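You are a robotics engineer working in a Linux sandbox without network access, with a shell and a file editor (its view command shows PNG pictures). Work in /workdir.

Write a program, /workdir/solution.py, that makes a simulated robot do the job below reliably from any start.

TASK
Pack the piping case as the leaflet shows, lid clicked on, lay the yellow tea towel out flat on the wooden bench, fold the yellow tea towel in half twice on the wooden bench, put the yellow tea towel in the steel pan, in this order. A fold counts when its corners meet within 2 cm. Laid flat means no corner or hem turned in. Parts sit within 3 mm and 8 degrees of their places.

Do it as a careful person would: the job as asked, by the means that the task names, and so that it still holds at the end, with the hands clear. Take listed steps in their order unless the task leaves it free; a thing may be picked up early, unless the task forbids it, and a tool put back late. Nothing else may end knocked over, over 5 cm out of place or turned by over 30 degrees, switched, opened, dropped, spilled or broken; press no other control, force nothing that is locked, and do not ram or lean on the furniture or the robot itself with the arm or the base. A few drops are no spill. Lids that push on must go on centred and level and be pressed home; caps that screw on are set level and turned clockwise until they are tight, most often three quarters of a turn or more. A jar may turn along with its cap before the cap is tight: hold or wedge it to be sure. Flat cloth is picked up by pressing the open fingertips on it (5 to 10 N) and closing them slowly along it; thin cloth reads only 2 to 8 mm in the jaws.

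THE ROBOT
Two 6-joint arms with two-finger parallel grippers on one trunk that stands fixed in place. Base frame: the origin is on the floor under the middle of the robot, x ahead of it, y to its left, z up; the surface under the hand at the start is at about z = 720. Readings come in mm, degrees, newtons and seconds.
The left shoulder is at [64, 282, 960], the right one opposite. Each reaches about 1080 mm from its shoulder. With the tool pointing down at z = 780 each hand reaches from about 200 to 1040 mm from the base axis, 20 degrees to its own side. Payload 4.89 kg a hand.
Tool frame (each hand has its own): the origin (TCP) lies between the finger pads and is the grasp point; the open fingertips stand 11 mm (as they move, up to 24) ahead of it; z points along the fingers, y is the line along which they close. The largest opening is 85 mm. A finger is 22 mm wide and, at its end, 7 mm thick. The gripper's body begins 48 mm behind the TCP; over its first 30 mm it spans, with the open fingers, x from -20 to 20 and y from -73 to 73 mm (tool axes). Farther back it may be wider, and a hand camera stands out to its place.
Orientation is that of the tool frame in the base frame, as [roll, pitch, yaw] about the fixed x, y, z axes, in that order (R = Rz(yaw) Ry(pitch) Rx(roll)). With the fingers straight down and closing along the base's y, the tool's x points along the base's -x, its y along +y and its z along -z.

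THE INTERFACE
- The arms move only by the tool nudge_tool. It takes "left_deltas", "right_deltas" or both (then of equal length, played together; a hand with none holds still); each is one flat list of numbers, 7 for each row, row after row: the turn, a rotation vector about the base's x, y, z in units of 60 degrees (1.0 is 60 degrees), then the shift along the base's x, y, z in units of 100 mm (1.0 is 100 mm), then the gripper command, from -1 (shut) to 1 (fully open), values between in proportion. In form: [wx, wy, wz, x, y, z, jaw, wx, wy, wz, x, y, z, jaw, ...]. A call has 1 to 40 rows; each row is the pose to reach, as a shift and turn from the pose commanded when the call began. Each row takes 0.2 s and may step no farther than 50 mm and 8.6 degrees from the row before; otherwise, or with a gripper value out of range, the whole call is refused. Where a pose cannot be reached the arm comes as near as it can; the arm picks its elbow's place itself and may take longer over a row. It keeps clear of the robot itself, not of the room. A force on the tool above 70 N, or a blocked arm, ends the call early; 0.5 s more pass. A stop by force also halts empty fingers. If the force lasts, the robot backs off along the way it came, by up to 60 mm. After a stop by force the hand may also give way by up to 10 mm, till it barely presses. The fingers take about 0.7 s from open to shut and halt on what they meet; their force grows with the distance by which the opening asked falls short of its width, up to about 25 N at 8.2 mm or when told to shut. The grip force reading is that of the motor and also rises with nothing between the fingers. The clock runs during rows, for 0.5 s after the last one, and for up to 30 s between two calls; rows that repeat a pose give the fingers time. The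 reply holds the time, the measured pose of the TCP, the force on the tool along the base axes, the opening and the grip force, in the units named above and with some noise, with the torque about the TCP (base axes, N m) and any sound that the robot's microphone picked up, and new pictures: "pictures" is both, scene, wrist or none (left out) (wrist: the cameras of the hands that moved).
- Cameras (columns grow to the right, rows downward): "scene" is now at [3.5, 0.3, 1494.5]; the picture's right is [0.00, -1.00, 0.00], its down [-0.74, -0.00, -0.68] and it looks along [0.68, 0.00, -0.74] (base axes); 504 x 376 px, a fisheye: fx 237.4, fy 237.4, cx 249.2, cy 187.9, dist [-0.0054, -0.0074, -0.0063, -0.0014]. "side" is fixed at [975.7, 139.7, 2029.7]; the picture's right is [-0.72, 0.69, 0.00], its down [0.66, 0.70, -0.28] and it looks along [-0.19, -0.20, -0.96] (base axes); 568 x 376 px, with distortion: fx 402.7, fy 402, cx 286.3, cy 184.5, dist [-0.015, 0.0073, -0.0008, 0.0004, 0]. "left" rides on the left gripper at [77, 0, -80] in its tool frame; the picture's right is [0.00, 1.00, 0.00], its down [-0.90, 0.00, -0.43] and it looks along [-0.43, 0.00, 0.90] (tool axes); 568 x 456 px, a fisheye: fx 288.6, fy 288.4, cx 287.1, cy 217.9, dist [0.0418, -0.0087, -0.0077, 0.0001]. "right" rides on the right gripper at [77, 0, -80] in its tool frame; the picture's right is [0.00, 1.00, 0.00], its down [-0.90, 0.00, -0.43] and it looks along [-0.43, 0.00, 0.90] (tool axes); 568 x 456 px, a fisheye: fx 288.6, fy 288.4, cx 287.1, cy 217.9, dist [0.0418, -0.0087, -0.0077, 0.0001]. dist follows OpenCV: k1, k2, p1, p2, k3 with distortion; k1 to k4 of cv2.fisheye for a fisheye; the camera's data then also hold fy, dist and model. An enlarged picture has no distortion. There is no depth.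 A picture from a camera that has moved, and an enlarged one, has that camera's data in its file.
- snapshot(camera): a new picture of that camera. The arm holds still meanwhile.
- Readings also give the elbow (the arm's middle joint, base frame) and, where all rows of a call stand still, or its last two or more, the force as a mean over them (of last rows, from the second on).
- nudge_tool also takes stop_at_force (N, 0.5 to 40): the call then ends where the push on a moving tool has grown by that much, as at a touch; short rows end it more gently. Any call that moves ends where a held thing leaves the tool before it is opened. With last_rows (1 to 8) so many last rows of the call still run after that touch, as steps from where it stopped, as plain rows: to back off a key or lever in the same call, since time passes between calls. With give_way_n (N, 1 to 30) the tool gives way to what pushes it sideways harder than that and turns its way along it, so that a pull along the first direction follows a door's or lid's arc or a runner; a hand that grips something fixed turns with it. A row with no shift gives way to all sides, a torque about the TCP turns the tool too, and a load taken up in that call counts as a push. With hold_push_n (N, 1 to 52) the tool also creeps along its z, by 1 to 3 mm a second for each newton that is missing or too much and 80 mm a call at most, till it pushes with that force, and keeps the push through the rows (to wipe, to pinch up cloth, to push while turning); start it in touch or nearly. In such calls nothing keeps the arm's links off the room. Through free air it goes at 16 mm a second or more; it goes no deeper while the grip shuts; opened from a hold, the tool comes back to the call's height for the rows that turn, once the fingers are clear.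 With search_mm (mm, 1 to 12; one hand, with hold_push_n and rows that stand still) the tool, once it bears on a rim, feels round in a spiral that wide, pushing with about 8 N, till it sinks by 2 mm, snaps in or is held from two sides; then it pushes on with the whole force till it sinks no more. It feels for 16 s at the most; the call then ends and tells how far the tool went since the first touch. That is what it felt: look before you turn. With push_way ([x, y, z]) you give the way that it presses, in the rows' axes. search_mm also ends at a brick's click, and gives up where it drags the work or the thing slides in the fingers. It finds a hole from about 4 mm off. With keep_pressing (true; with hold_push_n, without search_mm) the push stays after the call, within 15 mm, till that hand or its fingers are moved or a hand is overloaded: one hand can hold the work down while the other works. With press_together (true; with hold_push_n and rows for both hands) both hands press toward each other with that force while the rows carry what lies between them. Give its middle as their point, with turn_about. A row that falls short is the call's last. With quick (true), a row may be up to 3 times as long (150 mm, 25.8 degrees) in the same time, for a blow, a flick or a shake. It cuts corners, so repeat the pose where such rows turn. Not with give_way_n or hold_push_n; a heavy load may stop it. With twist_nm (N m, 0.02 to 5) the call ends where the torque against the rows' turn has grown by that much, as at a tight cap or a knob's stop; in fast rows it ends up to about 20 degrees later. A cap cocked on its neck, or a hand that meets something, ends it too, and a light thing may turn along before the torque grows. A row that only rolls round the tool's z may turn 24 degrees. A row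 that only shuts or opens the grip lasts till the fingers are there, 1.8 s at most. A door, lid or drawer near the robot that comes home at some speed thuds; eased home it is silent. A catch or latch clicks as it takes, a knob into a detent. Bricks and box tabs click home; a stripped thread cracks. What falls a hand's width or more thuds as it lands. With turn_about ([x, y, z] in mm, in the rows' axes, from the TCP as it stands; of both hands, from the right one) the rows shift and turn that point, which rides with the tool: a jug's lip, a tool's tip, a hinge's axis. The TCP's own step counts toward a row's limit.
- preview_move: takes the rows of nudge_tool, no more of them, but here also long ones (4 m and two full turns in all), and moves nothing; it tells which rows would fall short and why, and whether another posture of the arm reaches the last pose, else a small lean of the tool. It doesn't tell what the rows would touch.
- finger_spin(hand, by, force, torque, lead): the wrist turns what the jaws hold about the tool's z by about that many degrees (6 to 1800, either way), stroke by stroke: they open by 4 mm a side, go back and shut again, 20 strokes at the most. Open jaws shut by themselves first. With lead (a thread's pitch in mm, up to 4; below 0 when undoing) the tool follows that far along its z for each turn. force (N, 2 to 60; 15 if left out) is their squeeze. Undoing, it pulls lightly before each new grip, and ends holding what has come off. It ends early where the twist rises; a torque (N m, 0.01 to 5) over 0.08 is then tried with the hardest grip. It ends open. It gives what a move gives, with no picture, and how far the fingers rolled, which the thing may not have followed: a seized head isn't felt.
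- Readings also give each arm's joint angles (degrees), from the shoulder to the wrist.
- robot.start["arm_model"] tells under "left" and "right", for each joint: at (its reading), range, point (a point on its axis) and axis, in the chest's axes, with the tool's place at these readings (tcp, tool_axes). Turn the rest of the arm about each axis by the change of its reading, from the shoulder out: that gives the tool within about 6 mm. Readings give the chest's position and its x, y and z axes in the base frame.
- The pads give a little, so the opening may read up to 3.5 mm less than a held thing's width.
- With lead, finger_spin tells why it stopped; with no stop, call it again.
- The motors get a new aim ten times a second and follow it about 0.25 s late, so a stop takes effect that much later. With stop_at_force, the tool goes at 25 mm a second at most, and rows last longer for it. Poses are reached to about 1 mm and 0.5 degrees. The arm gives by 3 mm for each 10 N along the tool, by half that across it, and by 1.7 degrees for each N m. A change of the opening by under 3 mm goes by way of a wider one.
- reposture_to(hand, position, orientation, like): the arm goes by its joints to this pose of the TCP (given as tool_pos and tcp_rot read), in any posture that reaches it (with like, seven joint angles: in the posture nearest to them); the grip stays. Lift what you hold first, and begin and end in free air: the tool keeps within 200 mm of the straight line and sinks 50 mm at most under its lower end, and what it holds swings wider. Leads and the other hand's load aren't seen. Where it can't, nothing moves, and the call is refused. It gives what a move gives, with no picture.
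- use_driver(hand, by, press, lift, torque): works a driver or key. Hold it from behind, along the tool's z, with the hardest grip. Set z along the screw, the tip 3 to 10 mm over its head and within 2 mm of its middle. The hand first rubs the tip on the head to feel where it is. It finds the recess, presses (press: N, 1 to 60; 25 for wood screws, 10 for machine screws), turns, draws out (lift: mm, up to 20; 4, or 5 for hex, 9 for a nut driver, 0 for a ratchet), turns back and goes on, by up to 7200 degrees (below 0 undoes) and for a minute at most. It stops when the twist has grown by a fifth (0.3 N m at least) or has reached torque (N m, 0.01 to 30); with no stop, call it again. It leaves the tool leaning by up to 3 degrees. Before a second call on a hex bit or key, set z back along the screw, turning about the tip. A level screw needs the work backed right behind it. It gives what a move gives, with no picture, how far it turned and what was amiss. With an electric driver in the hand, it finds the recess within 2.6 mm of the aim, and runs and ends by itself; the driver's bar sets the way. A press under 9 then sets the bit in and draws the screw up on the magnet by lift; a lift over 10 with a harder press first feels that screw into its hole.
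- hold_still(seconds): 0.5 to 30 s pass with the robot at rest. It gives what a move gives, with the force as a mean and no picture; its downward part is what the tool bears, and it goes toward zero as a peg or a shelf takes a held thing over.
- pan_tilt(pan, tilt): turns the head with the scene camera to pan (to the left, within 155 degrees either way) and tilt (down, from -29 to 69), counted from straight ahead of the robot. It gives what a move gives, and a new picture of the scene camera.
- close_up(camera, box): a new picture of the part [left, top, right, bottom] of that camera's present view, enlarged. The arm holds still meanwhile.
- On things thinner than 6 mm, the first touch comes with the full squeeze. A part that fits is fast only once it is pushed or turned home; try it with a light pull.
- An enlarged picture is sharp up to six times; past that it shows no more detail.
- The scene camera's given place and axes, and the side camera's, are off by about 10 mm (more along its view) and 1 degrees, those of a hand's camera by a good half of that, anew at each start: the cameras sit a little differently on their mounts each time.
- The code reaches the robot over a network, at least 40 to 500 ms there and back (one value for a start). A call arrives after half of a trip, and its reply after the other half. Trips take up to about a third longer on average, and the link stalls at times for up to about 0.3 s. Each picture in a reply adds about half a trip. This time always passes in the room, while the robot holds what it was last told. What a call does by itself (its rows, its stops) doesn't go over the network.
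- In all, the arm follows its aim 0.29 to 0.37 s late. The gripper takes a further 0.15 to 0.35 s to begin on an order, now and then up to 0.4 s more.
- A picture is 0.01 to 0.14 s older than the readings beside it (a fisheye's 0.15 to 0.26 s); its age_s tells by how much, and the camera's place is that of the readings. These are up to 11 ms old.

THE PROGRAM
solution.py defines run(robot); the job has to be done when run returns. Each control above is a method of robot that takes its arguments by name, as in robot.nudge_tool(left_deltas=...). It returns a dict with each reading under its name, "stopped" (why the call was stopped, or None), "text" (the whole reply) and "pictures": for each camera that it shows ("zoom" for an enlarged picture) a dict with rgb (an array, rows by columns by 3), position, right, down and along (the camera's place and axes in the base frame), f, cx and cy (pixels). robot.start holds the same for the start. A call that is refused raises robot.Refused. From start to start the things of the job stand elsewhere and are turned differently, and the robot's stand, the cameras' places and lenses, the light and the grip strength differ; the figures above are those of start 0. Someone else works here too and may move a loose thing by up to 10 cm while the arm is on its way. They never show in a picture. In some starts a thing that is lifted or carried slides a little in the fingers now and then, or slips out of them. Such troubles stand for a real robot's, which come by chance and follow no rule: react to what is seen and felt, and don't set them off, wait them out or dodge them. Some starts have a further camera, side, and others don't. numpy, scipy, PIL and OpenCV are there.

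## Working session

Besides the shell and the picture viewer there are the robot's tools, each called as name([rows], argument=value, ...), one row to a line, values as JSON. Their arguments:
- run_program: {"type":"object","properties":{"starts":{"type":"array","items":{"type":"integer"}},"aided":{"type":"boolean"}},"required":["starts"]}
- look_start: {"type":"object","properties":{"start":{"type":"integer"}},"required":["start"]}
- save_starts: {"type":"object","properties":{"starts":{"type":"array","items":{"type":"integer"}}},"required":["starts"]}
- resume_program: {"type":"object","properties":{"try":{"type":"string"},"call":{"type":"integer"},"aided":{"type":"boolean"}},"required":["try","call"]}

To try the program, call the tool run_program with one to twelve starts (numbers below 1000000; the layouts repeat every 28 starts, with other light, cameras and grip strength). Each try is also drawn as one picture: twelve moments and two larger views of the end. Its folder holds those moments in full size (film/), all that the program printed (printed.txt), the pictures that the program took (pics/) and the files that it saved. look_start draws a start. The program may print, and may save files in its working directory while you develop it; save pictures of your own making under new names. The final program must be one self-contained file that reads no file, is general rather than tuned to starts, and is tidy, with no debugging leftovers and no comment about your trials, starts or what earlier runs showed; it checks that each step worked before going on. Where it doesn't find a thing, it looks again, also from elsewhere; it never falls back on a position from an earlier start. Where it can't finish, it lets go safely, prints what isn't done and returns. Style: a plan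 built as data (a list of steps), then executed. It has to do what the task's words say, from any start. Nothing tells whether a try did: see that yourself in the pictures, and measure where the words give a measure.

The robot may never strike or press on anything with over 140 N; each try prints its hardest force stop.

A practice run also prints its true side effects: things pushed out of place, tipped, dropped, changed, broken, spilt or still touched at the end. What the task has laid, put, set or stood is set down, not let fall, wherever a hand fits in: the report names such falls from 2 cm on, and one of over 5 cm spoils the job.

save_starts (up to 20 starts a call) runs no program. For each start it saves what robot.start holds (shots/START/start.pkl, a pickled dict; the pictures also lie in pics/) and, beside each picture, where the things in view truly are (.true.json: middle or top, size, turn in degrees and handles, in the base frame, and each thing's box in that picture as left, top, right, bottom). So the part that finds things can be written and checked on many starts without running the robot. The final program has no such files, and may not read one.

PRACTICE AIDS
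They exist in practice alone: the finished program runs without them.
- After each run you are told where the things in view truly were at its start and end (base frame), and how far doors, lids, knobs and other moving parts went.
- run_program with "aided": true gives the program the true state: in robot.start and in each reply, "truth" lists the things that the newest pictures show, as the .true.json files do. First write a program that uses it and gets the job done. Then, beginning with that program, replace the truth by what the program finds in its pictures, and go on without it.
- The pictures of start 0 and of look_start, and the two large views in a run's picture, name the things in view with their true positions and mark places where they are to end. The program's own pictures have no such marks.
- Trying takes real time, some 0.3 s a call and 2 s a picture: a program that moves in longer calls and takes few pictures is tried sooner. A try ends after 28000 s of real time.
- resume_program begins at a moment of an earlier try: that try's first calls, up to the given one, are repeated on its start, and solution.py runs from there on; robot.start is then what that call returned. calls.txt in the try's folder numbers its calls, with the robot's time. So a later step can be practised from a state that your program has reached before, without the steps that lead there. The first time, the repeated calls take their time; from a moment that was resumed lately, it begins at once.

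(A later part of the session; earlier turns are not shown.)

```bash
cd /workdir; cat src/d_rig.py; cat src/f_outline.py
```

```text
# ---------------------------------------------------------------- moving the robot

class Dropped(Failed):
    """What a hand held has left it."""


class Blocked(Failed):
    """A move is not possible, or did not get to its end."""


class OutOfReach(Blocked):
    """A move has ended short of a pose that the arm cannot take."""


@dataclass
class Outcome:
    touched: bool
    sounds: str


class Rig:
    """The robot's controls, with a record of where its arms are and what they have to keep clear of."""

    ARM_GAP, LINK_MARGIN = 14.0, 8.0

    def __init__(self, robot):
        self.robot = robot
        self.reading = robot.start
        self.arms = {hand: Arm(hand, robot.start) for hand in HANDS}
        self.opening = {hand: self.width(hand) if self.width(hand) > 8 else 0.0 for hand in HANDS}
        self.mounts = {camera: np.zeros(6) for camera in HANDS + ("scene",)}
        self.floor = 720.0
        chest = np.array(robot.start["chest position"])
        self.things = {"trunk": Box(Pose(chest + [-40, 0, 0], np.eye(3)), np.array([200.0, 200.0, 1300.0]))}

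    # ---- readings

    def pose(self, hand):
        axes = Rotation.from_euler("xyz", self.reading[hand + "_tcp_rot"], degrees=True).as_matrix()
        return Pose(np.array(self.reading[hand + "_tool_pos"], float), axes)

    def fingertips(self, hand):
        return self.pose(hand).advanced(finger_reach(self.width(hand))).p

    def width(self, hand):
        return float(self.reading[hand + "_gripper_width"])

    def squeeze(self, hand):
        return float(self.reading[hand + "_finger_force"])

    def spread(self, hand):
        """How far apart the fingers are, or are about to be."""
        return max(self.opening[hand], self.width(hand))

    def force(self, hand):
        return np.array(self.reading.get(hand + "_mean force", self.reading[hand + "_ft_force"]), float)

    def picture(self, camera):
        return self.robot.snapshot(camera=camera)["pictures"][camera]

    def look(self, camera):
        """A new picture, with the robot's own parts marked as hidden."""
        return self.view_of(camera, self.picture(camera))

    def close_up(self, camera, box, masked=True):
        reply = self.robot.close_up(camera=camera, box=[int(round(v)) for v in box])
        return self.view_of(camera, reply["pictures"]["zoom"], masked)

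    def view_of(self, camera, picture, masked=True):
        view = View(camera, picture, self.mounts[camera])
        for hand in HANDS:
            centres, radii = body_spheres(self.arms[hand], [self.pose(hand)], self.width(hand))
            view.hide(centres[0], radii)
        if masked and camera in HANDS:
            view.hide_gripper(self.pose(camera), self.width(camera), 1.5 if self.mounts[camera].any() else 8.0)
        return view

    # ---- what is in the way

    def clearance(self, hand, poses, opening=None, load=(), ignore=()):
        """For each pose, the least gap between the arm and the room."""
        opening = self.spread(hand) if opening is None else opening
        centres, radii = body_spheres(self.arms[hand], poses, opening, load)
        gaps = centres[..., 2] - self.floor
        if "bench" in ignore:
            gaps = np.where(radii > 7, gaps, np.inf)
        for name, box in self.things.items():
            if name not in ignore:
                gaps = np.minimum(gaps, box.distance(centres))
        return (gaps - radii - self.LINK_MARGIN * (radii > 44)).min(1)

    def arm_gap(self, tracks):
        """For each row of the hands' tracks, the gap between the arms; a hand without a track stands still."""
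        return gap_between(*(body_spheres(self.arms[hand], tracks.get(hand, [self.pose(hand)]), self.spread(hand))
                             for hand in HANDS))

    # ---- moves

    def play(self, rows, **options):
        """Sends rows of (pose, opening) for one hand or both, in as many calls as it takes."""
        origin = {hand: self.pose(hand) for hand in rows}
        count, done, sounds = len(next(iter(rows.values()))), 0, ""
        while done < count:
            first, done = done, done + 1
            while done < min(count, first + 40) and all(
                    np.linalg.norm(turn_between(origin[hand].r, rows[hand][done][0].r)) < 160 for hand in rows):
                done += 1
            deltas = {}
            for hand, track in rows.items():
                numbers = []
                for pose, opening in track[first:done]:
                    numbers += [*turn_between(origin[hand].r, pose.r) / 60, *(pose.p - origin[hand].p) / 100,
                                np.clip(2 * opening / FULL_OPENING - 1, -1, 1)]
                    self.opening[hand] = opening
                deltas[hand + "_deltas"] = [float(v) for v in numbers]
                origin[hand] = pose
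            reply = self.reading = self.robot.nudge_tool(pictures="none", **deltas, **options)
            sounds += str(reply.get("heard", ""))
            stopped = reply["stopped"] or ""
            if "held thing" in stopped:
                raise Dropped(stopped)
            if "as much as was asked" in stopped or (stopped and "search_mm" in options):
                return Outcome(True, sounds)
            if stopped:
                raise Blocked(stopped)
            if "out of reach" in reply["text"]:
                raise OutOfReach("a pose was out of reach")
        return Outcome(False, sounds)

    def move(self, tracks, speed=45.0, opening=None, settle=0, **options):
        """Follows waypoints, as many for each hand, at up to `speed` mm a row, easing in and out."""
        tracks = {hand: [self.pose(hand)] + list(track) for hand, track in tracks.items()}
        legs = np.max([[max(dist(a.p, b.p) / speed, np.linalg.norm(turn_between(a.r, b.r)) / 7.5, 1e-6)
                        for a, b in zip(track, track[1:])] for track in tracks.values()], 0)
        marks = np.concatenate([[0], np.cumsum(legs)])
        easing = [0.4, 0.75] if speed > 12 and marks[-1] > 1.5 else []
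        steps = easing + [1.0] * max(math.ceil(marks[-1] - 2 * sum(easing)), 0 if easing else 1) + easing[::-1]
        places = np.interp(np.cumsum(steps) / sum(steps) * marks[-1], marks, np.arange(len(marks)))
        rows = {}
        for hand, track in tracks.items():
            jaw = self.opening[hand] if opening is None else opening
            legs = np.minimum(places.astype(int), len(track) - 2)
            rows[hand] = [(track[k].toward(track[k + 1], s - k), jaw) for k, s in zip(legs, places)]
            rows[hand] += rows[hand][-1:] * settle
        return self.play(rows, **options)

    def shift(self, hand, by, **how):
        return self.move({hand: [self.pose(hand).shifted(by)]}, **how)

    def rise(self, hands, level):
        """Lifts these hands to a level, as straight up as their arms allow."""
        goals = {hand: [self._raised(self.arms[hand], self.pose(hand), level) or self.pose(hand).advanced(-60)] for hand in hands}
        with contextlib.suppress(OutOfReach):
            self.move(goals, 22.0)

    def jaws(self, hands, opening, over=1, wait=0, **options):
        """Opens or shuts the fingers evenly over some rows, in place."""
        return self.play({hand: [(self.pose(hand), self.opening[hand] + (opening - self.opening[hand]) * min(k / over, 1))
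                                 for k in range(1, over + wait + 1)] for hand in hands}, **options)

    def route(self, hand, goal, start=None, beside=None, margin=12.0, **how):
        """A clear way to goal, as low and direct as will do, with the other hand at `beside`; None if there is none."""
        arm, start, beside = self.arms[hand], start or self.pose(hand), beside or self.pose(other(hand))
        ends = self.clearance(hand, [start, goal], **how)
        if not arm.fits([goal])[0] or ends[1] < 0 or self.arm_gap({hand: [goal], other(hand): [beside]})[0] < self.ARM_GAP:
            return None
        detours = [(0, 0), (90, 0), (60, 120), (200, 60)]
        for (apart, aside), level in itertools.product(detours, self.floor + np.array([0, 90, 130, 180, 250, 330, 420])):
            vias = []
            for end in (start, goal):
                away = (end.advanced(-150).p - beside.advanced(-150).p) * [1, 1, 0]
                detour = (unit(away) * apart + [0, aside * arm.mirror[1], 0]) * (np.linalg.norm(away) < 450)
                vias.append(self._raised(arm, end.shifted(detour), level))
            if not all(vias):
                continue
            path = [start] + line(start, vias[0]) + arm.swing(*vias) + line(vias[1], goal)
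            needed = np.minimum(margin, [min(ends[k] + 0.15 * dist(q.p, end.p) - 1 for k, end in enumerate((start, goal)))
                                         for q in path])
            if arm.follows(path) and (self.clearance(hand, path, **how) >= needed).all():
                gaps = self.arm_gap({hand: path, other(hand): [beside]})
                if gaps.min() > min(self.ARM_GAP, gaps[0] - 2):
                    return path[1:]
        return None

    @staticmethod
    def _raised(arm, pose, level):
        """The pose lifted to a level, and drawn in or out as far as the arm needs to reach it."""
        if pose.p[2] >= level:
            return pose
        inward = unit((arm.base - pose.p) * [1, 1, 0])
        options = [Pose(at_height(pose.p + inward * by, level), pose.r) for by in (0, 20, 45, 80, 130, 200, -40, -90)]
        fits = arm.fits(options)
        return options[int(np.argmax(fits))] if fits.any() else None

    def travel(self, hand, goal, speed=45.0, opening=None, settle=0, **how):
        """Goes to goal by a clear way; the other arm, if it holds nothing, withdraws first."""
        if self.is_empty(other(hand)):
            self.park(other(hand))
        path = self.route(hand, goal, opening=max(self.spread(hand), opening or 0), **how)
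        if path is None:
            raise Blocked(f"the {hand} hand has no clear way")
        self.move({hand: path}, speed, opening, settle)

    def travel_to_any(self, options, opening=None, margin=15.0, speed=45.0, **how):
        """Goes to the first of these (hand, pose) that can be reached, and tells which hand went; else None."""
        usable = np.zeros(len(options), bool)
        for hand in HANDS:
            own = [k for k, option in enumerate(options) if option[0] == hand]
            if own:
                poses = [options[k][1] for k in own]
                usable[own] = self.arms[hand].fits(poses) & (self.clearance(hand, poses, opening, **how) > margin)
                if not self.is_empty(other(hand)):
                    usable[own] &= self.arm_gap({hand: poses}) > 2 * self.ARM_GAP
        for k in np.flatnonzero(usable)[:8]:
            try:
                self.travel(*options[k], speed, opening, settle=1, **how)
                return options[k][0]
            except Blocked:
                continue
        return None

    def look_at(self, target, distance, hands=HANDS, yaw=None, slant=0.0, aim=14.0):
        """A picture of the target from as near to this view as a hand can get; None if no hand can."""
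        ranked = []
        for hand in hands:
            away = np.asarray(target) - self.arms[hand].base
            for tilt in slant + np.arange(0, 60 - slant, 8.0):
                for swing in (0, 25, -25, 50, -50, 80, -80, 115, -115, 180):
                    for farther in (1.0, 1.2, 1.5, 2.0):
                        pose = camera_pose(target, distance * farther, (bearing(away) if yaw is None else yaw) + swing, tilt, aim)
                        cost = tilt + 0.25 * abs(swing) + 30 * farther + np.linalg.norm(away) / 25
                        ranked.append((cost, hand, pose))
        hand = self.travel_to_any([option[1:] for option in sorted(ranked, key=lambda option: option[0])], FULL_OPENING)
        return hand and self.look(hand)

    def is_empty(self, hand):
        return self.opening[hand] > 5

    def resting_pose(self, hand):
        arm = self.arms[hand]
        return Pose(arm.base + np.array([330, 170, 170]) * arm.mirror, pointing_down(20 * arm.mirror[1]))

    def is_parked(self, hand):
        return dist(self.pose(hand).p, self.resting_pose(hand).p) < 10

    def park(self, hand):
        if not self.is_parked(hand):
            path = self.route(hand, self.resting_pose(hand))
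            if path is None:
                raise Blocked(f"the {hand} hand has no clear way back")
            self.move({hand: path})
# ---------------------------------------------------------------- the outline of cloth

def yellow_cloth(view):
    red, green, blue = cv2.split(view.rgb.astype(np.float32))
    return ramp((2 * green - red - blue) / (green + 25), 0.16, 0.32) * ramp(abs(view.hue - 52), 26, 20)


def shading(view):
    return np.log(view.rgb.mean(2).astype(np.float32) + 10)


def creases(view):
    return np.hypot(*np.gradient(cv2.GaussianBlur(shading(view), (0, 0), 1.0)))


def largest_part(mask):
    count, labels, stats, _ = cv2.connectedComponentsWithStats(mask.astype(np.uint8))
    return labels == 1 + np.argmax(stats[1:, cv2.CC_STAT_AREA]) if count > 1 else np.zeros(mask.shape, bool)


def fitted_line(points):
    """A point on the line that fits these points best, and its direction from the first toward the last."""
    vx, vy, x, y = cv2.fitLine(points[:, :2].astype(np.float32), cv2.DIST_HUBER, 1.0, 0.01, 0.001)[:, 0]
    way = np.array([vx, vy, 0.0])
    return np.array([x, y, points[0, 2]]), way * (1 if way @ (points[-1] - points[0]) >= 0 else -1)


def crossing(first, second):
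    (a, u), (b, v) = first, second
    return a + u * np.cross(b - a, v)[2] / (np.cross(u, v)[2] or 1e-9)


class Region:
    """A part of the bench's level: each pixel of the sheet holds its signed distance from the part's outline."""

    def __init__(self, sheet, mask):
        mask = mask.astype(np.uint8)
        self.sheet = sheet
        self.gaps = (cv2.distanceTransform(1 - mask, cv2.DIST_L2, 5) - cv2.distanceTransform(mask, cv2.DIST_L2, 5)) * sheet.scale

    def plan_distance(self, points):
        pixels = self.sheet.to_pixels(points)
        inside = np.clip(np.round(pixels), 0, np.array(self.gaps.shape[::-1]) - 1).astype(int)
        return self.gaps[inside[..., 1], inside[..., 0]] + np.linalg.norm(pixels - inside, axis=-1) * self.sheet.scale


@dataclass
class Corner:
    """A point that sticks out of an outline toward `yaw`; its flaw is under 1 for a smooth right angle with straight sides."""

    point: np.ndarray
    yaw: float
    flaw: float


class Cloth(Region):
    """Cloth on the bench. Its outline runs counterclockwise in even steps; it is `sure` where it is seen from both sides."""

    STEP = 2.0

    def __init__(self, sheet, mask, seen, views):
        super().__init__(sheet, mask)
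        self.views = views
        contour = max(cv2.findContours(mask.astype(np.uint8), cv2.RETR_EXTERNAL, cv2.CHAIN_APPROX_NONE)[0], key=len)[:, 0]
        points = ndimage.gaussian_filter1d(sheet.to_base(contour), 1.0, axis=0, mode="wrap")
        points = points[::1 if np.cross(points, np.roll(points, -1, 0))[:, 2].sum() > 0 else -1]
        marks = np.cumsum(np.linalg.norm(points - np.roll(points, 1, 0), axis=1))
        points = np.column_stack([np.interp(np.arange(0, marks[-1], self.STEP), marks, axis, period=marks[-1]) for axis in points.T])
        outward = np.cross(np.roll(points, -2, 0) - np.roll(points, 2, 0), UP)
        self.outline = points + outward / np.maximum(np.linalg.norm(outward, axis=1, keepdims=True), 1e-9) * sheet.scale / 2
        self.sure = Region(sheet, ~np.pad(seen[1:-1, 1:-1], 1)).plan_distance(self.outline) > 3 * sheet.scale
        self.area = mask.sum() * sheet.scale ** 2
        self.middle = sheet.to_base(np.argwhere(mask).mean(0)[::-1])

    @staticmethod
    def find(views, sheet):
        values, seen = merged(views, sheet, yellow_cloth)
        mask = ndimage.binary_fill_holes(cv2.morphologyEx((values > 0.5).astype(np.uint8), cv2.MORPH_CLOSE, np.ones((3, 3))))
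        mask = largest_part(cv2.morphologyEx(mask.astype(np.uint8), cv2.MORPH_OPEN, np.ones((3, 3))))
        return Cloth(sheet, mask, seen, views) if mask.sum() * sheet.scale ** 2 > 2000 else None

    def distance(self, points):
        aside, above = self.plan_distance(points), points[..., 2] - self.sheet.frame.p[2]
        return np.maximum(np.maximum(aside, 0.9 * aside + 0.4 * (above - 10)), above - 70)

    def corners(self):
        back, ahead = self.outline - np.roll(self.outline, 14, 0), np.roll(self.outline, -14, 0) - self.outline
        turning = np.degrees(np.arctan2(np.cross(back, ahead)[:, 2], np.sum(back * ahead, 1)))
        found = []
        for k in np.flatnonzero((turning > 40) & (turning == ndimage.maximum_filter1d(turning, 29, mode="wrap"))):
            near = (k + np.arange(-25, 26)) % len(self.outline)
            sides = self.outline[near[:22]], self.outline[near[-22:]]
            lines = [fitted_line(side) for side in sides]
            angle = wrap(bearing(lines[1][1]) - bearing(lines[0][1]))
            bent = max(np.abs(np.cross(way, side - point)[:, 2]).max() for side, (point, way) in zip(sides, lines))
            blunt = np.linalg.norm(self.outline[near] - crossing(*lines), axis=1).min()
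            flaw, yaw = np.linalg.norm([(angle - 90) / 18, bent / 4.5, blunt / 9]), bearing(lines[0][1] - lines[1][1])
            point = crossing(*lines) if flaw < 1.2 else self.outline[k]
            if self.sure[near[15:-15]].all():
                found.append(Corner(point, yaw, math.hypot(flaw, max(self.roughness(point - heading(yaw) * 45) - 1, 0))))
        return found

    def roughness(self, point, radius=36.0):
        """How creased the cloth is round a point: about 1 where it lies smooth."""
        sheet = Sheet.around(point, (2 * radius,) * 2, 2.0)
        values, seen = merged(self.views, sheet, creases)
        inside = seen & (self.plan_distance(sheet.points()) < -6) & (np.linalg.norm(sheet.points() - point, axis=-1) < radius)
        return values[inside].mean() / 0.0055 if inside.any() else 4.0

    def edge_on_top(self, corner):
        """How plainly one of a corner's edges runs on over other cloth, as that of an upper layer does."""
        strengths = [0.0]
        for view, side, skew in itertools.product(self.views[-1:], (-135, 135), np.arange(-6, 6.1, 1.5)):
            frame = level_frame(corner.point, corner.yaw + side + skew)
            points = frame.to_base(np.dstack([*np.meshgrid(np.arange(-9, 9.1, 0.5), np.arange(30, 230, 1.0))[::-1], np.zeros((200, 37))]))
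            rows = np.flatnonzero(((self.plan_distance(points) < -3) & view.sees(points)).all(1))[:45]
            if len(rows) > 20:
                profile = np.median(np.diff(view.sample(shading(view), view.project(points[rows])), axis=1), 0)
                strengths.append(np.abs(ndimage.gaussian_filter1d(profile, 1.0) - ndimage.gaussian_filter1d(profile, 5.0))[5:-5].max())
        return max(strengths)

    def quadrangle(self):
        """The corners, counterclockwise, of the four straight sides that fit the outline best."""
        corners = np.array([at_height(xy, self.middle[2]) for xy in cv2.boxPoints(cv2.minAreaRect(self.outline[:, :2].astype(np.float32)))])
        corners = corners[np.argsort([bearing(corner - corners.mean(0)) for corner in corners])]
        lines = []
        for a, b in zip(corners, np.roll(corners, -1, 0)):
            along, inward = level_frame(a, bearing(b - a)).to_local(self.outline)[:, :2].T
            side = (abs(along / dist(a, b) - 0.5) < 0.42) & (inward < 35)
            lines.append(fitted_line(self.outline[side][np.argsort(along[side])]) if side.sum() > 5 else (a, unit(b - a)))
        return np.array([crossing(lines[k - 1], lines[k]) for k in range(4)])

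    def shift_to(self, newer, around, radius):
        """How far the outline round a point has moved in a newer sight of it; None if it is no longer like itself."""
        points = newer.outline[newer.sure & (np.linalg.norm(newer.outline - around, axis=1) < radius)][::2]
        if len(points) < 12:
            return None
        shifts = np.dstack([*np.meshgrid(*[np.arange(-36.0, 37.0, 2.0)] * 2), np.zeros((37, 37))]).reshape(-1, 3)
        misses = np.minimum(np.abs(self.plan_distance(points - shifts[:, None])), 12)
        best = np.argmin(misses.mean(1) + 0.04 * np.linalg.norm(shifts, axis=1))
        log('  shift',shifts[best],round(misses[best].mean(),1),round(np.mean(misses[best] < 7),2),len(points))
        return shifts[best] if np.mean(misses[best] < 7) > 0.4 else None
```

```bash
cd /workdir; cat exp/full.py; cat exp/rec.py; cat dev/sum.sh
```

```text
import os,re
START=int(re.search(r'start(\d+)',os.getcwd()).group(1)) if 'start' in os.getcwd() else 0
VARIANT=START%2
CAP=2500
class TimeUp(BaseException): pass
def tlog(robot,what):
    t=robot.truth.get('yellow tea towel')
    if t:
        C=np.array(t['own_corners']); D=cdist(C,C)
        log('TRUTH',what,'open',t['lies_open'],'top',t['top_z'],'corners',C.astype(int).tolist(),'d01,32,03,12,02,13',np.round([D[0,1],D[3,2],D[0,3],D[1,2],D[0,2],D[1,3]]).astype(int).tolist())
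_run=run
def run(robot):
    import traceback
    robot=Rec(robot); ow=ClothHands.watch; ol=Rig.look; log('VARIANT',VARIANT,os.getcwd())
    def watch(self,place=None):
        robot.tag='watch'; c=ow(self,place); tlog(robot,'watch'); robot.tag=''; return c
    def look(self,camera):
        if time.time()-robot.t0>CAP: raise TimeUp()
        return ol(self,camera)
    ClothHands.watch=watch; Rig.look=look
    try: _run(robot)
    except TimeUp: log('TIMEUP'); print('TIMEUP')
    except Exception: log(traceback.format_exc()); print('CRASH')
_exec=execute
def execute(plan,let_go,restarts=4):
    left=_exec(plan,let_go,restarts)
    return left[:1]+_exec(plan[-4:],let_go,restarts) if 4<len(left)<len(plan) else left

# ======== development only: logs every call, keeps readings beside pictures
import json as _json
_LOG=[]
def log(*a):
    if not _LOG: _LOG.append(open('log.txt','a'))
    print(*a,file=_LOG[0],flush=True)
def _js(o): return o.tolist() if hasattr(o,'tolist') else str(o)
class Rec:
    def __init__(s,robot):
        s._r=robot; s.start=robot.start; s.Refused=robot.Refused; s.truth={}; s.n=0; s.tag=''; s.last=robot.start; s.t0=time.time()
        s._take(robot.start); s.f=open('shots.jsonl','a')
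    def _take(s,r):
        tr=r.get('truth')
        if tr:
            for t in (tr['things'] if isinstance(tr,dict) else tr): s.truth[t['name']]=t
        if 'left_tool_pos' in r: s.last=r
    def __getattr__(s,name):
        def call(**kw):
            t=time.time(); r=getattr(s._r,name)(**kw); s._take(r)
            if name!='preview_move': s.n+=1
            hands=[h for h in HANDS if h+'_deltas' in kw]
            odd=[f'{k}:{str(v)[:90]}' for k,v in r.items() if not k.startswith(('left_','right_','left joints','right joints','chest','head','stopped')) and k not in('text','pictures','time','truth')]
            log(f"#{s.n} t{r.get('time',0):.0f} r{time.time()-s.t0:.0f} {name[:5]}",kw.get('camera',''),*[f"{h[0]}{len(kw[h+'_deltas'])//7} {r[h+'_tool_pos']} F{r.get(h+'_mean force',r[h+'_ft_force'])} w{r[h+'_gripper_width']} g{r[h+'_finger_force']}" for h in hands],(r.get('stopped') or '')[:60],*odd)
            for cam,p in (r.get('pictures') or {}).items():
                print(_json.dumps(dict(n=s.n,cam=cam,camera=kw.get('camera',cam),tag=s.tag,pic={k:v for k,v in p.items() if k!='rgb'},reading={k:v for k,v in s.last.items() if k.startswith(('left_','right_'))},truth=s.truth),default=_js),file=s.f,flush=True)
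            return r
        return call
#!/bin/bash
# usage: sum.sh RUN start... : short story of the towel part
r=$1; shift
for s in "$@"; do echo "#### $s"; awk '/lay the towel out flat/{f=1} f' runs/${r}_start$s/log.txt | python3 -c "
import sys,re
t=0;out=[]
for l in sys.stdin:
    l=l.rstrip()
    m=re.match(r'#(\d+) t(\d+)',l)
    if m:
        n=m[1]
        if int(m[2]): t=m[2]
        if 'stopped' in l and 'force on the tool changed' not in l: out.append('!'+l[-130:])
        continue
    if l.startswith('TRUTH'):
        m=re.search(r'open (\S+) top (\d+).*13 (.*)',l); T=f'#{n} t{t} o{m[1]} z{m[2]} '+m[3].replace(',',''); out.append(T); continue
    if l.startswith('FLAT?'):
        m=re.search(r'needs (\[.*?\]) blunt (\d+) wavy (\d+) area (\S+) room (\S+)',l); out[-1]+=' F'+re.sub(r'[ .]+',' ',m[1])+f' b{m[2]} w{m[3]} a{m[4]} r{m[5]}'; continue
    if l.startswith('SCHEME'):
        m=re.search(r'SCHEME (\d+) (\{.*?\}) (\[.*?\]) (.*) \{',l); out.append('  S'+m[1]+' '+''.join(x[0] for x in re.findall(r'left|right',m[2]))+' '+re.sub(r'[ .]+',' ',m[3])+' '+m[4]); continue
    if l.startswith('  span'): out[-1]+=' span'+l.split()[1]; continue
    if l.startswith('  PINCH'): out[-1]+=' p'+l.split()[3]+'*'*int(l.split()[2]); continue
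    if l.startswith(('NEXT','ENDS')): out[-1]+=' '+re.sub(r'np.float\d+|[(),]','',l); continue
    if l.startswith(('CASE MOVED','  box','  plan','CORNERS','HEMS','  shift')): continue
    out.append(l[:170])
print('\n'.join(out))
"; done
```

```bash
cd /workdir; dev/sum.sh 024 57 61 69 64 | cut -c1-200
```

```text
#### 57
===== lay the towel out flat
#260 t488 o0.29 z788 [118 297 132 129 201 248] F[161 140 224 162 ] b40 w40 a0.317 r130
  S51 r [141 64 ] -90  130.0 0 p4.0
#276 t547 o0.32 z862 [201 297 253 158 56 435] ENDS [[-3 -52] 1.6]
  S8 l [ 38 -40 ] 0 edge 45.0 431 p0.0 p2.5* span449
#296 t604 o0.47 z782 [307 358 263 282 96 455] NEXT right [[12 55] 0.7 344 34.9]
  S120 l [333 -64 ] -180  7.0 329 p2.2 span333
#317 t659 o0.86 z744 [333 380 262 318 433 482] F[22 12 28 34 ] b14 w17 a0.923 r13
#325 t675 o0.86 z745 [344 379 265 314 439 483] F[20 16 26 23 ] b16 w16 a0.929 r26
#333 t691 o0.89 z744 [348 379 286 315 464 478] F[22 16 24 32 ] b13 w16 a0.942 r15
#341 t708 o0.91 z743 [350 384 291 315 465 485] F[17 10 17 23 ] b4 w11 a0.959 r21
#349 t724 o0.91 z742 [349 388 292 313 463 489] F[12 7 16 19 ] b5 w13 a0.963 r9
#357 t740 o0.91 z741 [350 391 293 314 465 492] F[14 7 17 21 ] b5 w15 a0.964 r-6
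#365 t756 o0.92 z740 [350 396 291 314 464 494] F[ 9 6 18 20 ] b4 w14 a0.969 r-14
  S77 rl [ 22 -40 ] 0 edge 7.0 329 p3.3 p0.1 p2.1* span326
#398 t851 o0.8 z741 [341 339 271 216 446 386] F[32 35 32 58 ] b10 w34 a0.857 r4
#406 t868 o0.81 z741 [354 341 272 234 447 410] F[23 27 13 34 ] b7 w16 a0.877 r25
#419 t896 o0.81 z742 [363 341 268 235 452 411] F[23 28 15 32 ] b9 w19 a0.872 r6
#433 t931 o0.8 z743 [371 320 262 237 440 410] F[45 39 22 29 ] b14 w14 a0.854 r5
#439 t937 o0.8 z743 [371 320 262 237 440 410] F[40 40 9 32 ] b14 w16 a0.867 r5
  S43 r [141 72 ] -90  130.0 0 p3.1
#450 t974 o0.41 z863 [310 311 176 152 178 409] ENDS [[295 128] 1.8 [24 -103] 0.8]
  S18 l [ 38 -40 ] 0 edge 120.0 431 p2.5 span422
#464 t1010 o0.36 z851 [255 323 245 203 88 410] NEXT right [[2 26] 0.6 305 17.5]
  S150 l [174 144 ] -90  7.0 231 p2.5
!2] w1.9 g29.4 r25 [881.5, 127.3, 1149.8] F[-1.0, 0.7, 0.8] w2.9 g28.8 stopped in row 21 (right hand): the force on the tool change span300
#485 t1072 o0.85 z750 [364 385 261 268 486 429] F[11 39 25 37 ] b16 w20 a0.92 r35
#493 t1088 o0.89 z753 [364 410 287 275 482 474] F[17 0 19 20 ] b15 w22 a0.976 r18
#503 t1107 o0.92 z748 [381 411 292 286 493 487] F[ 0 0 13 10 ] b8 w20 a0.995 r25
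#515 t1140 o0.92 z747 [390 411 286 287 498 486] F[ 0 15 10 4 ] b8 w20 a0.993 r26
#527 t1160 o0.92 z747 [392 402 293 287 498 485] F[0 6 5 2 ] b8 w20 a0.989 r25
#539 t1180 o0.92 z747 [392 405 295 287 499 488] F[0 7 6 3 ] b10 w20 a0.991 r25
#551 t1200 o0.93 z746 [392 405 295 288 499 488] F[0 6 4 4 ] b9 w19 a0.996 r25
#563 t1220 o0.94 z746 [392 405 297 287 499 489] F[0 2 4 5 ] b9 w18 a0.996 r21
  S226 rl [182 160 ] -90  7.0 231 p2.7 p2.2 span250
#590 t1296 o0.9 z741 [311 397 276 292 459 444] F[44 48 9 13 ] b9 w9 a0.957 r-15
  S199 rl [174 144 ] -90  7.0 231 p2.4 p2.3 span245
#617 t1371 o0.86 z739 [306 346 310 278 457 419] F[53 49 11 31 ] b9 w20 a0.918 r-23
  S92 rl [ 22 -40 ] 0 edge 7.0 329 p2.8 p1.9 span313
TIMEUP
#### 61
===== lay the towel out flat
#322 t789 o0.24 z792 [101 208 129 26 82 224] F[175 156 231 211 ] b61 w61 a0.266 r46
  S44 r [118 40 ] -90  130.0 0 p2.8
#332 t823 o0.28 z867 [236 261 146 157 363 156] ENDS [[50 -29] 4.7]
  S32 l [30 -0 ] 0 edge 120.0 431 p3.2 span383
#346 t864 o0.25 z859 [347 302 119 133 398 240] NEXT right []
TROUBLE Missed('no further corner of the towel is to be had')
  S0  [142 -80 ] 90  20.0 0
#352 t885 o0.24 z785 [132 81 131 63 182 38] F[176 196 150 228 ] b37 w37 a0.253 r-25
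  S45 r [117 32 ] -90  130.0 0 p2.2
#366 t935 o0.37 z872 [249 250 181 194 382 184] ENDS [[78 95] 2.2 [-1 -44] 3.2 [235 -102] 2.7]
  S25 l [38 0 ] 0 edge 120.0 431 p2.6 span429
#382 t982 o0.37 z862 [339 272 143 191 390 196] NEXT right [[3 -97] 0.8 221 4.7]
TROUBLE Missed('no further corner of the towel is to be had')
  S11  [142 64 ] -90  20.0 0
#388 t1018 o0.34 z768 [353 204 149 102 337 205] F[210 146 158 251 ] b73 w73 a0.358 r-31
  S44 r [118 40 ] -90  130.0 0 p0.0 p2.3*
#406 t1074 o0.44 z871 [295 211 197 282 43 473] ENDS [[202 118] 6.3 [-17 -21] 0.5]
  S33 l [30 -0 ] 0 edge 120.0 431 p1.8 span450
#420 t1120 o0.41 z863 [371 305 200 266 132 480] NEXT right [[85 154] 2.4 402 4.9 [-7 52] 0.4 338 25.4 [8 -81] 2.2 233 6.3]
  S97 l [349 8 ] 180  7.0 329 p2.6 span332
#441 t1179 o0.94 z740 [402 406 273 296 513 474] F[11 9 0 14 ] b23 w23 a1.023 r9
#449 t1197 o0.95 z739 [409 399 276 299 513 477] F[ 0 10 0 10 ] b23 w23 a1.028 r9
#459 t1219 o0.96 z739 [408 399 276 311 513 484] F[12 0 0 11 ] b22 w22 a1.036 r6
#469 t1240 o0.96 z739 [403 400 274 311 511 481] F[ 6 4 0 10 ] b25 w25 a1.035 r6
#479 t1261 o0.97 z738 [412 397 275 311 513 485] F[0 0 0 9 ] b22 w22 a1.043 r6
#489 t1282 o0.97 z738 [414 399 276 310 514 487] F[0 0 0 9 ] b20 w20 a1.047 r6
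#499 t1303 o0.97 z738 [416 397 277 311 514 489] F[0 0 0 8 ] b22 w22 a1.048 r5
#509 t1324 o0.97 z738 [416 397 276 310 512 488] F[0 0 0 7 ] b22 w22 a1.048 r-2
  S108 rl [22 24 ] 0 edge 7.0 231 p4.6 p2.5 span229
#544 t1431 o0.9 z738 [413 404 275 278 496 491] F[15 20 23 17 ] b9 w9 a0.975 r-6
#554 t1452 o0.9 z740 [401 405 288 278 494 491] F[19 19 10 9 ] b9 w9 a0.976 r-6
#564 t1474 o0.9 z732 [407 387 289 278 494 482] F[10 11 15 13 ] b8 w8 a0.98 r-6
#574 t1495 o0.9 z729 [402 391 288 278 493 482] F[13 14 10 9 ] b7 w7 a0.978 r-4
#584 t1516 o0.91 z729 [410 386 290 278 494 484] F[10 9 16 16 ] b7 w7 a0.988 r-3
#594 t1538 o0.91 z729 [402 391 291 279 492 483] F[14 13 10 10 ] b8 w8 a0.986 r-10
  S55 lr [22 24 ] 0 edge 7.0 231
TIMEUP
#### 69
===== lay the towel out flat
#270 t586 o0.25 z788 [115 243 144 56 118 252] F[211 250 132 172 ] b44 w44 a0.273 r49
  S29 r [142 96 ] -90  130.0 0 p1.6
#282 t625 o0.39 z859 [183 337 264 204 153 442] ENDS [[-9 12] 3.6 [136 -126] 0.4]
  S18 l [ 38 -16 ] 0 edge 120.0 431 p2.5
!] w2.5 g27.3 r15 [411.1, -373.0, 1006.2] F[0.0, 2.5, -0.5] w1.6 g28.0 stopped in row 15 (right hand): the force on the tool change span443
#298 t674 o0.4 z846 [301 332 254 166 141 426] NEXT right [[52 57] 1.8 316 10.2 [3 -77] 0.5 236 2.3]
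  S196 l [454 -8 ] -165  7.0 231 p3.0 span327
#321 t745 o0.85 z750 [358 397 227 282 451 457] F[ 3 33 30 18 ] b15 w15 a0.92 r40
#329 t764 o0.86 z750 [368 389 234 313 449 481] F[15 25 27 24 ] b15 w15 a0.923 r34
#339 t784 o0.87 z742 [383 390 238 313 475 471] F[ 0 41 29 18 ] b13 w16 a0.934 r13
#351 t809 o0.87 z741 [380 392 239 314 469 478] F[ 0 27 22 27 ] b11 w15 a0.927 r-3
#361 t831 o0.88 z744 [385 393 244 317 469 487] F[16 30 27 15 ] b15 w15 a0.947 r18
#373 t855 o0.88 z741 [376 385 253 316 465 483] F[13 14 17 22 ] b8 w15 a0.943 r13
#383 t876 o0.87 z741 [384 384 253 316 468 485] F[16 15 16 16 ] b9 w17 a0.945 r26
#391 t894 o0.88 z742 [383 384 254 315 468 484] F[16 19 19 17 ] b12 w13 a0.943 r34
#401 t915 o0.88 z743 [382 384 253 316 474 478] F[17 26 20 17 ] b11 w11 a0.947 r32
#411 t936 o0.88 z741 [378 389 254 316 467 487] F[16 20 21 20 ] b10 w14 a0.946 r30
  S164 rl [430 24 ] 180  7.0 231 p2.9 p2.5 span256
#440 t1018 o0.95 z743 [370 409 304 284 513 460] F[ 0 9 0 27 ] b9 w9 a1.022 r21
#450 t1040 o0.99 z735 [390 410 306 296 511 490] F[0 0 0 9 ] b17 w17 a1.061 r9
#460 t1061 o0.99 z735 [392 411 307 294 511 491] F[0 0 0 9 ] b16 w16 a1.062 r-2
#470 t1082 o0.99 z735 [392 411 307 294 511 491] F[0 0 0 8 ] b18 w18 a1.062 r-10
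  S100 rl [ 45 -16 ] 8 edge 7.0 231 p2.0 p2.7 span245
#501 t1176 o0.91 z739 [407 402 299 276 487 505] F[ 8 3 9 12 ] b9 w16 a0.974 r21
#509 t1194 o0.91 z739 [399 405 299 276 486 502] F[8 4 5 7 ] b8 w13 a0.968 r29
#519 t1216 o0.92 z739 [405 404 299 278 490 504] F[ 7 5 10 11 ] b9 w15 a0.978 r26
#527 t1234 o0.91 z739 [398 406 299 277 486 502] F[8 6 5 6 ] b8 w13 a0.972 r31
#537 t1256 o0.92 z739 [405 403 299 277 489 503] F[ 7 4 8 10 ] b9 w15 a0.978 r26
  S76 rl [ 45 -16 ] 8 edge 7.0 231 p2.0 p3.2 span242
#568 t1352 o0.86 z743 [408 397 298 233 467 494] F[27 6 11 33 ] b7 w24 a0.92 r-2
#578 t1374 o0.86 z741 [397 402 294 236 459 497] F[27 3 6 25 ] b8 w21 a0.923 r18
#588 t1396 o0.87 z741 [410 397 298 236 471 494] F[23 9 0 30 ] b8 w23 a0.931 r-2
#598 t1418 o0.87 z740 [400 401 295 235 461 497] F[27 2 5 27 ] b7 w19 a0.936 r13
#608 t1440 o0.88 z741 [409 397 298 236 471 493] F[24 8 0 31 ] b7 w21 a0.933 r-6
  S65 rl [ 45 -16 ] 8 edge 7.0 231 p2.5 p2.2 span248
#637 t1532 o0.88 z740 [410 402 300 230 463 502] F[33 0 11 36 ] b9 w18 a0.942 r-3
#647 t1554 o0.87 z739 [398 404 299 239 460 502] F[28 0 3 23 ] b7 w13 a0.941 r25
#657 t1576 o0.88 z739 [412 395 303 236 469 499] F[24 4 0 31 ] b8 w23 a0.941 r9
TIMEUP
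#### 64
===== lay the towel out flat
#252 t581 o0.26 z786 [106 217 142 44 96 241] F[198 199 209 154 ] b42 w42 a0.276 r-2
  S64 r [117 48 ] -90  130.0 0 p2.0
#262 t618 o0.44 z861 [235 280 275 227 8 474] ENDS [[188 130] 2.8 [-31 -83] 0.7]
  S50 l [205 32 ] 180  120.0 431 p2.0 span450
#276 t658 o0.43 z852 [324 358 253 163 166 465] NEXT right [[-7 93] 0.7 236 17.8 [34 -69] 2.0 336 5.4]
  S105 l [21 16 ] 0 edge 7.0 231 p2.6 span248
#299 t727 o0.87 z743 [412 388 311 236 473 493] F[25 17 0 30 ] b5 w24 a0.909 r9
#307 t747 o0.88 z741 [406 395 306 239 468 497] F[25 9 0 26 ] b7 w21 a0.916 r-2
#317 t769 o0.88 z740 [404 397 305 238 467 497] F[25 7 2 26 ] b7 w19 a0.912 r-10
  S242 rl [ 222 -120 ] 90  7.0 329 p2.8 p2.0 span347
#346 t847 o0.89 z754 [399 409 300 267 484 502] F[29 0 0 28 ] b23 w23 a0.941 r26
#356 t869 o0.93 z743 [405 407 300 297 506 501] F[ 0 6 0 10 ] b6 w19 a0.976 r17
#366 t892 o0.94 z741 [401 412 300 302 507 505] F[0 3 0 4 ] b11 w13 a0.989 r21
  S227 rl [ 230 -136 ] 90  7.0 329 p3.1 p2.5 span345
#395 t972 o0.95 z743 [394 413 299 297 508 494] F[ 0 6 0 14 ] b14 w14 a0.995 r5
#405 t994 o0.97 z744 [398 413 298 311 506 507] F[0 5 0 0 ] b11 w11 a1.026 r6
  S243 rl [ 222 -120 ] 90  7.0 329 p2.7 p2.2 span344
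#434 t1072 o0.93 z744 [386 383 297 304 480 496] F[ 8 11 5 11 ] b12 w14 a0.974 r13
#442 t1092 o0.95 z743 [389 395 301 309 487 505] F[ 0 3 8 11 ] b11 w11 a0.998 r17
#452 t1114 o0.96 z744 [397 396 300 306 489 508] F[5 6 0 0 ] b13 w13 a1.01 r17
#462 t1136 o0.97 z744 [397 418 297 311 507 509] F[ 0 11 0 2 ] b7 w9 a1.017 r12
#472 t1158 o0.98 z740 [401 411 306 311 512 508] F[0 0 0 1 ] b7 w7 a1.026 r12
===== fold the towel in half
  S30 rl [238 24 ] 180  6.0 266 p2.6 p2.4
#490 t1219 o0.49 z740 [21 8 308 313 314 308]
FOLD? [203. 208. 314. 317.] [ 6.   6.1 -3.1 -1. ]
===== fold the towel in half again
  S103 lr [54 16 ] 0 edge 11.0 151 p3.6 p2.0 p2.4* p3.5**
#530 t1346 o0.28 z754 [14 2 39 30 37 32]
FOLD? [161. 169. 211. 215.] [ 5.4 14.8  4.6  4.7]
===== put the towel in the pan
  S11 r [ 163 -361 ] 40  12.0 0 p8.8
#544 t1391 o0.2 z777 [11 20 103 103 114 93]
PAN? [[-36.0, 156.0], [-107.0, -13.0], [66.0, -94.0], [83.0, 60.0]]
```

```bash
cd /workdir; grep -n "def \|^class " src/g_survey.py; sed -n '/def follow_closed_case/,/^    def [a-z]*_[a-z]*(/p' src/g_survey.py | head -60; sed -n '/def find_towel/,/^    def /p;/def taken/,/^    def /p;/def find_pan/,/^    def /p' src/g_survey.py; grep -h "CASE MOVED" runs/024_start{57,61}/log.txt | head -12
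```

```text
21:def vivid(view):
29:def typical_hue(hues):
34:def colour_at(views, points):
45:def colour_mismatch(colour, shade):
50:def piping_tip(pose, nose=5.3):
54:def resting_tip(xy, yaw, tilt, ground, nose=5.3):
61:class Scene:
64:    def __init__(self, rig):
72:    def area(self, scale):
75:    def on_bench(self, margin):
78:    def support(self, xy):
83:    def ground(self, xy):
86:    def taken(self):
96:    def loose_colours(self):
99:    def without(self, views, *names, margin=4.0):
103:    def find_box(self, views, measures, size, base, least, near=None):
105:        def top(values):
122:    def find_bench(self, views):
133:    def refine_bench(self, views):
134:        def solid(values):
144:    def find_leaflet(self, views):
152:        def front(values):
172:    def case(self):
176:    def set_case(self, place):
183:    def seat(self, colour):
186:    def find_case(self, views):
187:        def discs(x, y, radius=14):
197:    def fit_case(self, views, calibrate=(), reaches=(6, 3)):
199:        def discs(values):
211:    def check_case(self, view, update=True):
219:    def name_pegs(self, views):
231:    def tinted(self, view, colour):
236:    def mismatches(self, views, tip):
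254:    def find_pan(self, views, least=0.55, near=None):
260:    def set_lid(self, pose):
265:    def find_lid(self, views):
271:    def find_board(self, views):
277:    def follow_closed_case(self, views):
286:    def find_towel(self, views):
296:    def measure_tip(self, views, colour, near, search, known=None):
329:    def find_tips(self, views):
359:    def overview(self, places=((-150, -390), (90, -390), (90, 0), (-150, 0), (-150, 370), (90, 370)), distance=430.0, swing=0.0):
365:    def keep_above(self, height):
368:    def locate_bench(self):
380:    def calibrate(self):
398:    def survey(self):
418:    def look_again(self, swing=0.0, closely=False):
    def follow_closed_case(self, views):
        """Notices if the closed case has been moved, as far as these pictures show it."""
        lid = self.things["lid"]
        found = self.find_box(self.without(views, "leaflet", "pan"), (pale, white), LID, lid.top - LID[2], 0.62, lid.pose.p)
        if found and dist(found.pose.p, lid.pose.p) > 20:
            log('CASE MOVED',found.pose.p-lid.pose.p)
            self.set_lid(found.pose.advanced(LID[2] / 2))
            self.things["case"] = Box.standing(found.pose.p, found.yaw, CASE, self.floor)

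    def find_towel(self, views):
    def taken(self):
        """The part of the bench's level that is no free bench, the towel aside."""
        sheet = self.area(4.0)
        points = sheet.points() + UP * 4
        taken = self.bench.plan_distance(points) > 0
        for name, thing in self.things.items():
            if name != "towel":
                taken |= np.minimum(thing.plan_distance(points), thing.distance(points)) < (45 if name in self.loose_colours() else 1)
        return Region(sheet, taken)

    def loose_colours(self):
    def find_pan(self, views, least=0.55, near=None):
        pan = self.find_box(self.without(views, "leaflet", "case"), (pale, white), PAN, self.floor, least, near)
        if pan:
            self.things["pan"] = Tray(pan.pose, pan.size)
        return pan is not None

    def set_lid(self, pose):
    def find_towel(self, views):
        sheet = self.area(2.0)
        sheet.frame.p[2] = self.floor + 2
        cloth = Cloth.find(self.without(views, "leaflet", "case", "lid"), sheet)
        if cloth:
            self.things["towel"] = cloth
        return cloth

    # ---- the tips

    def measure_tip(self, views, colour, near, search, known=None):
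CASE MOVED [  0.24988425 -36.63894167   0.        ]
CASE MOVED [-2.66758328 49.40401078  0.        ]
```

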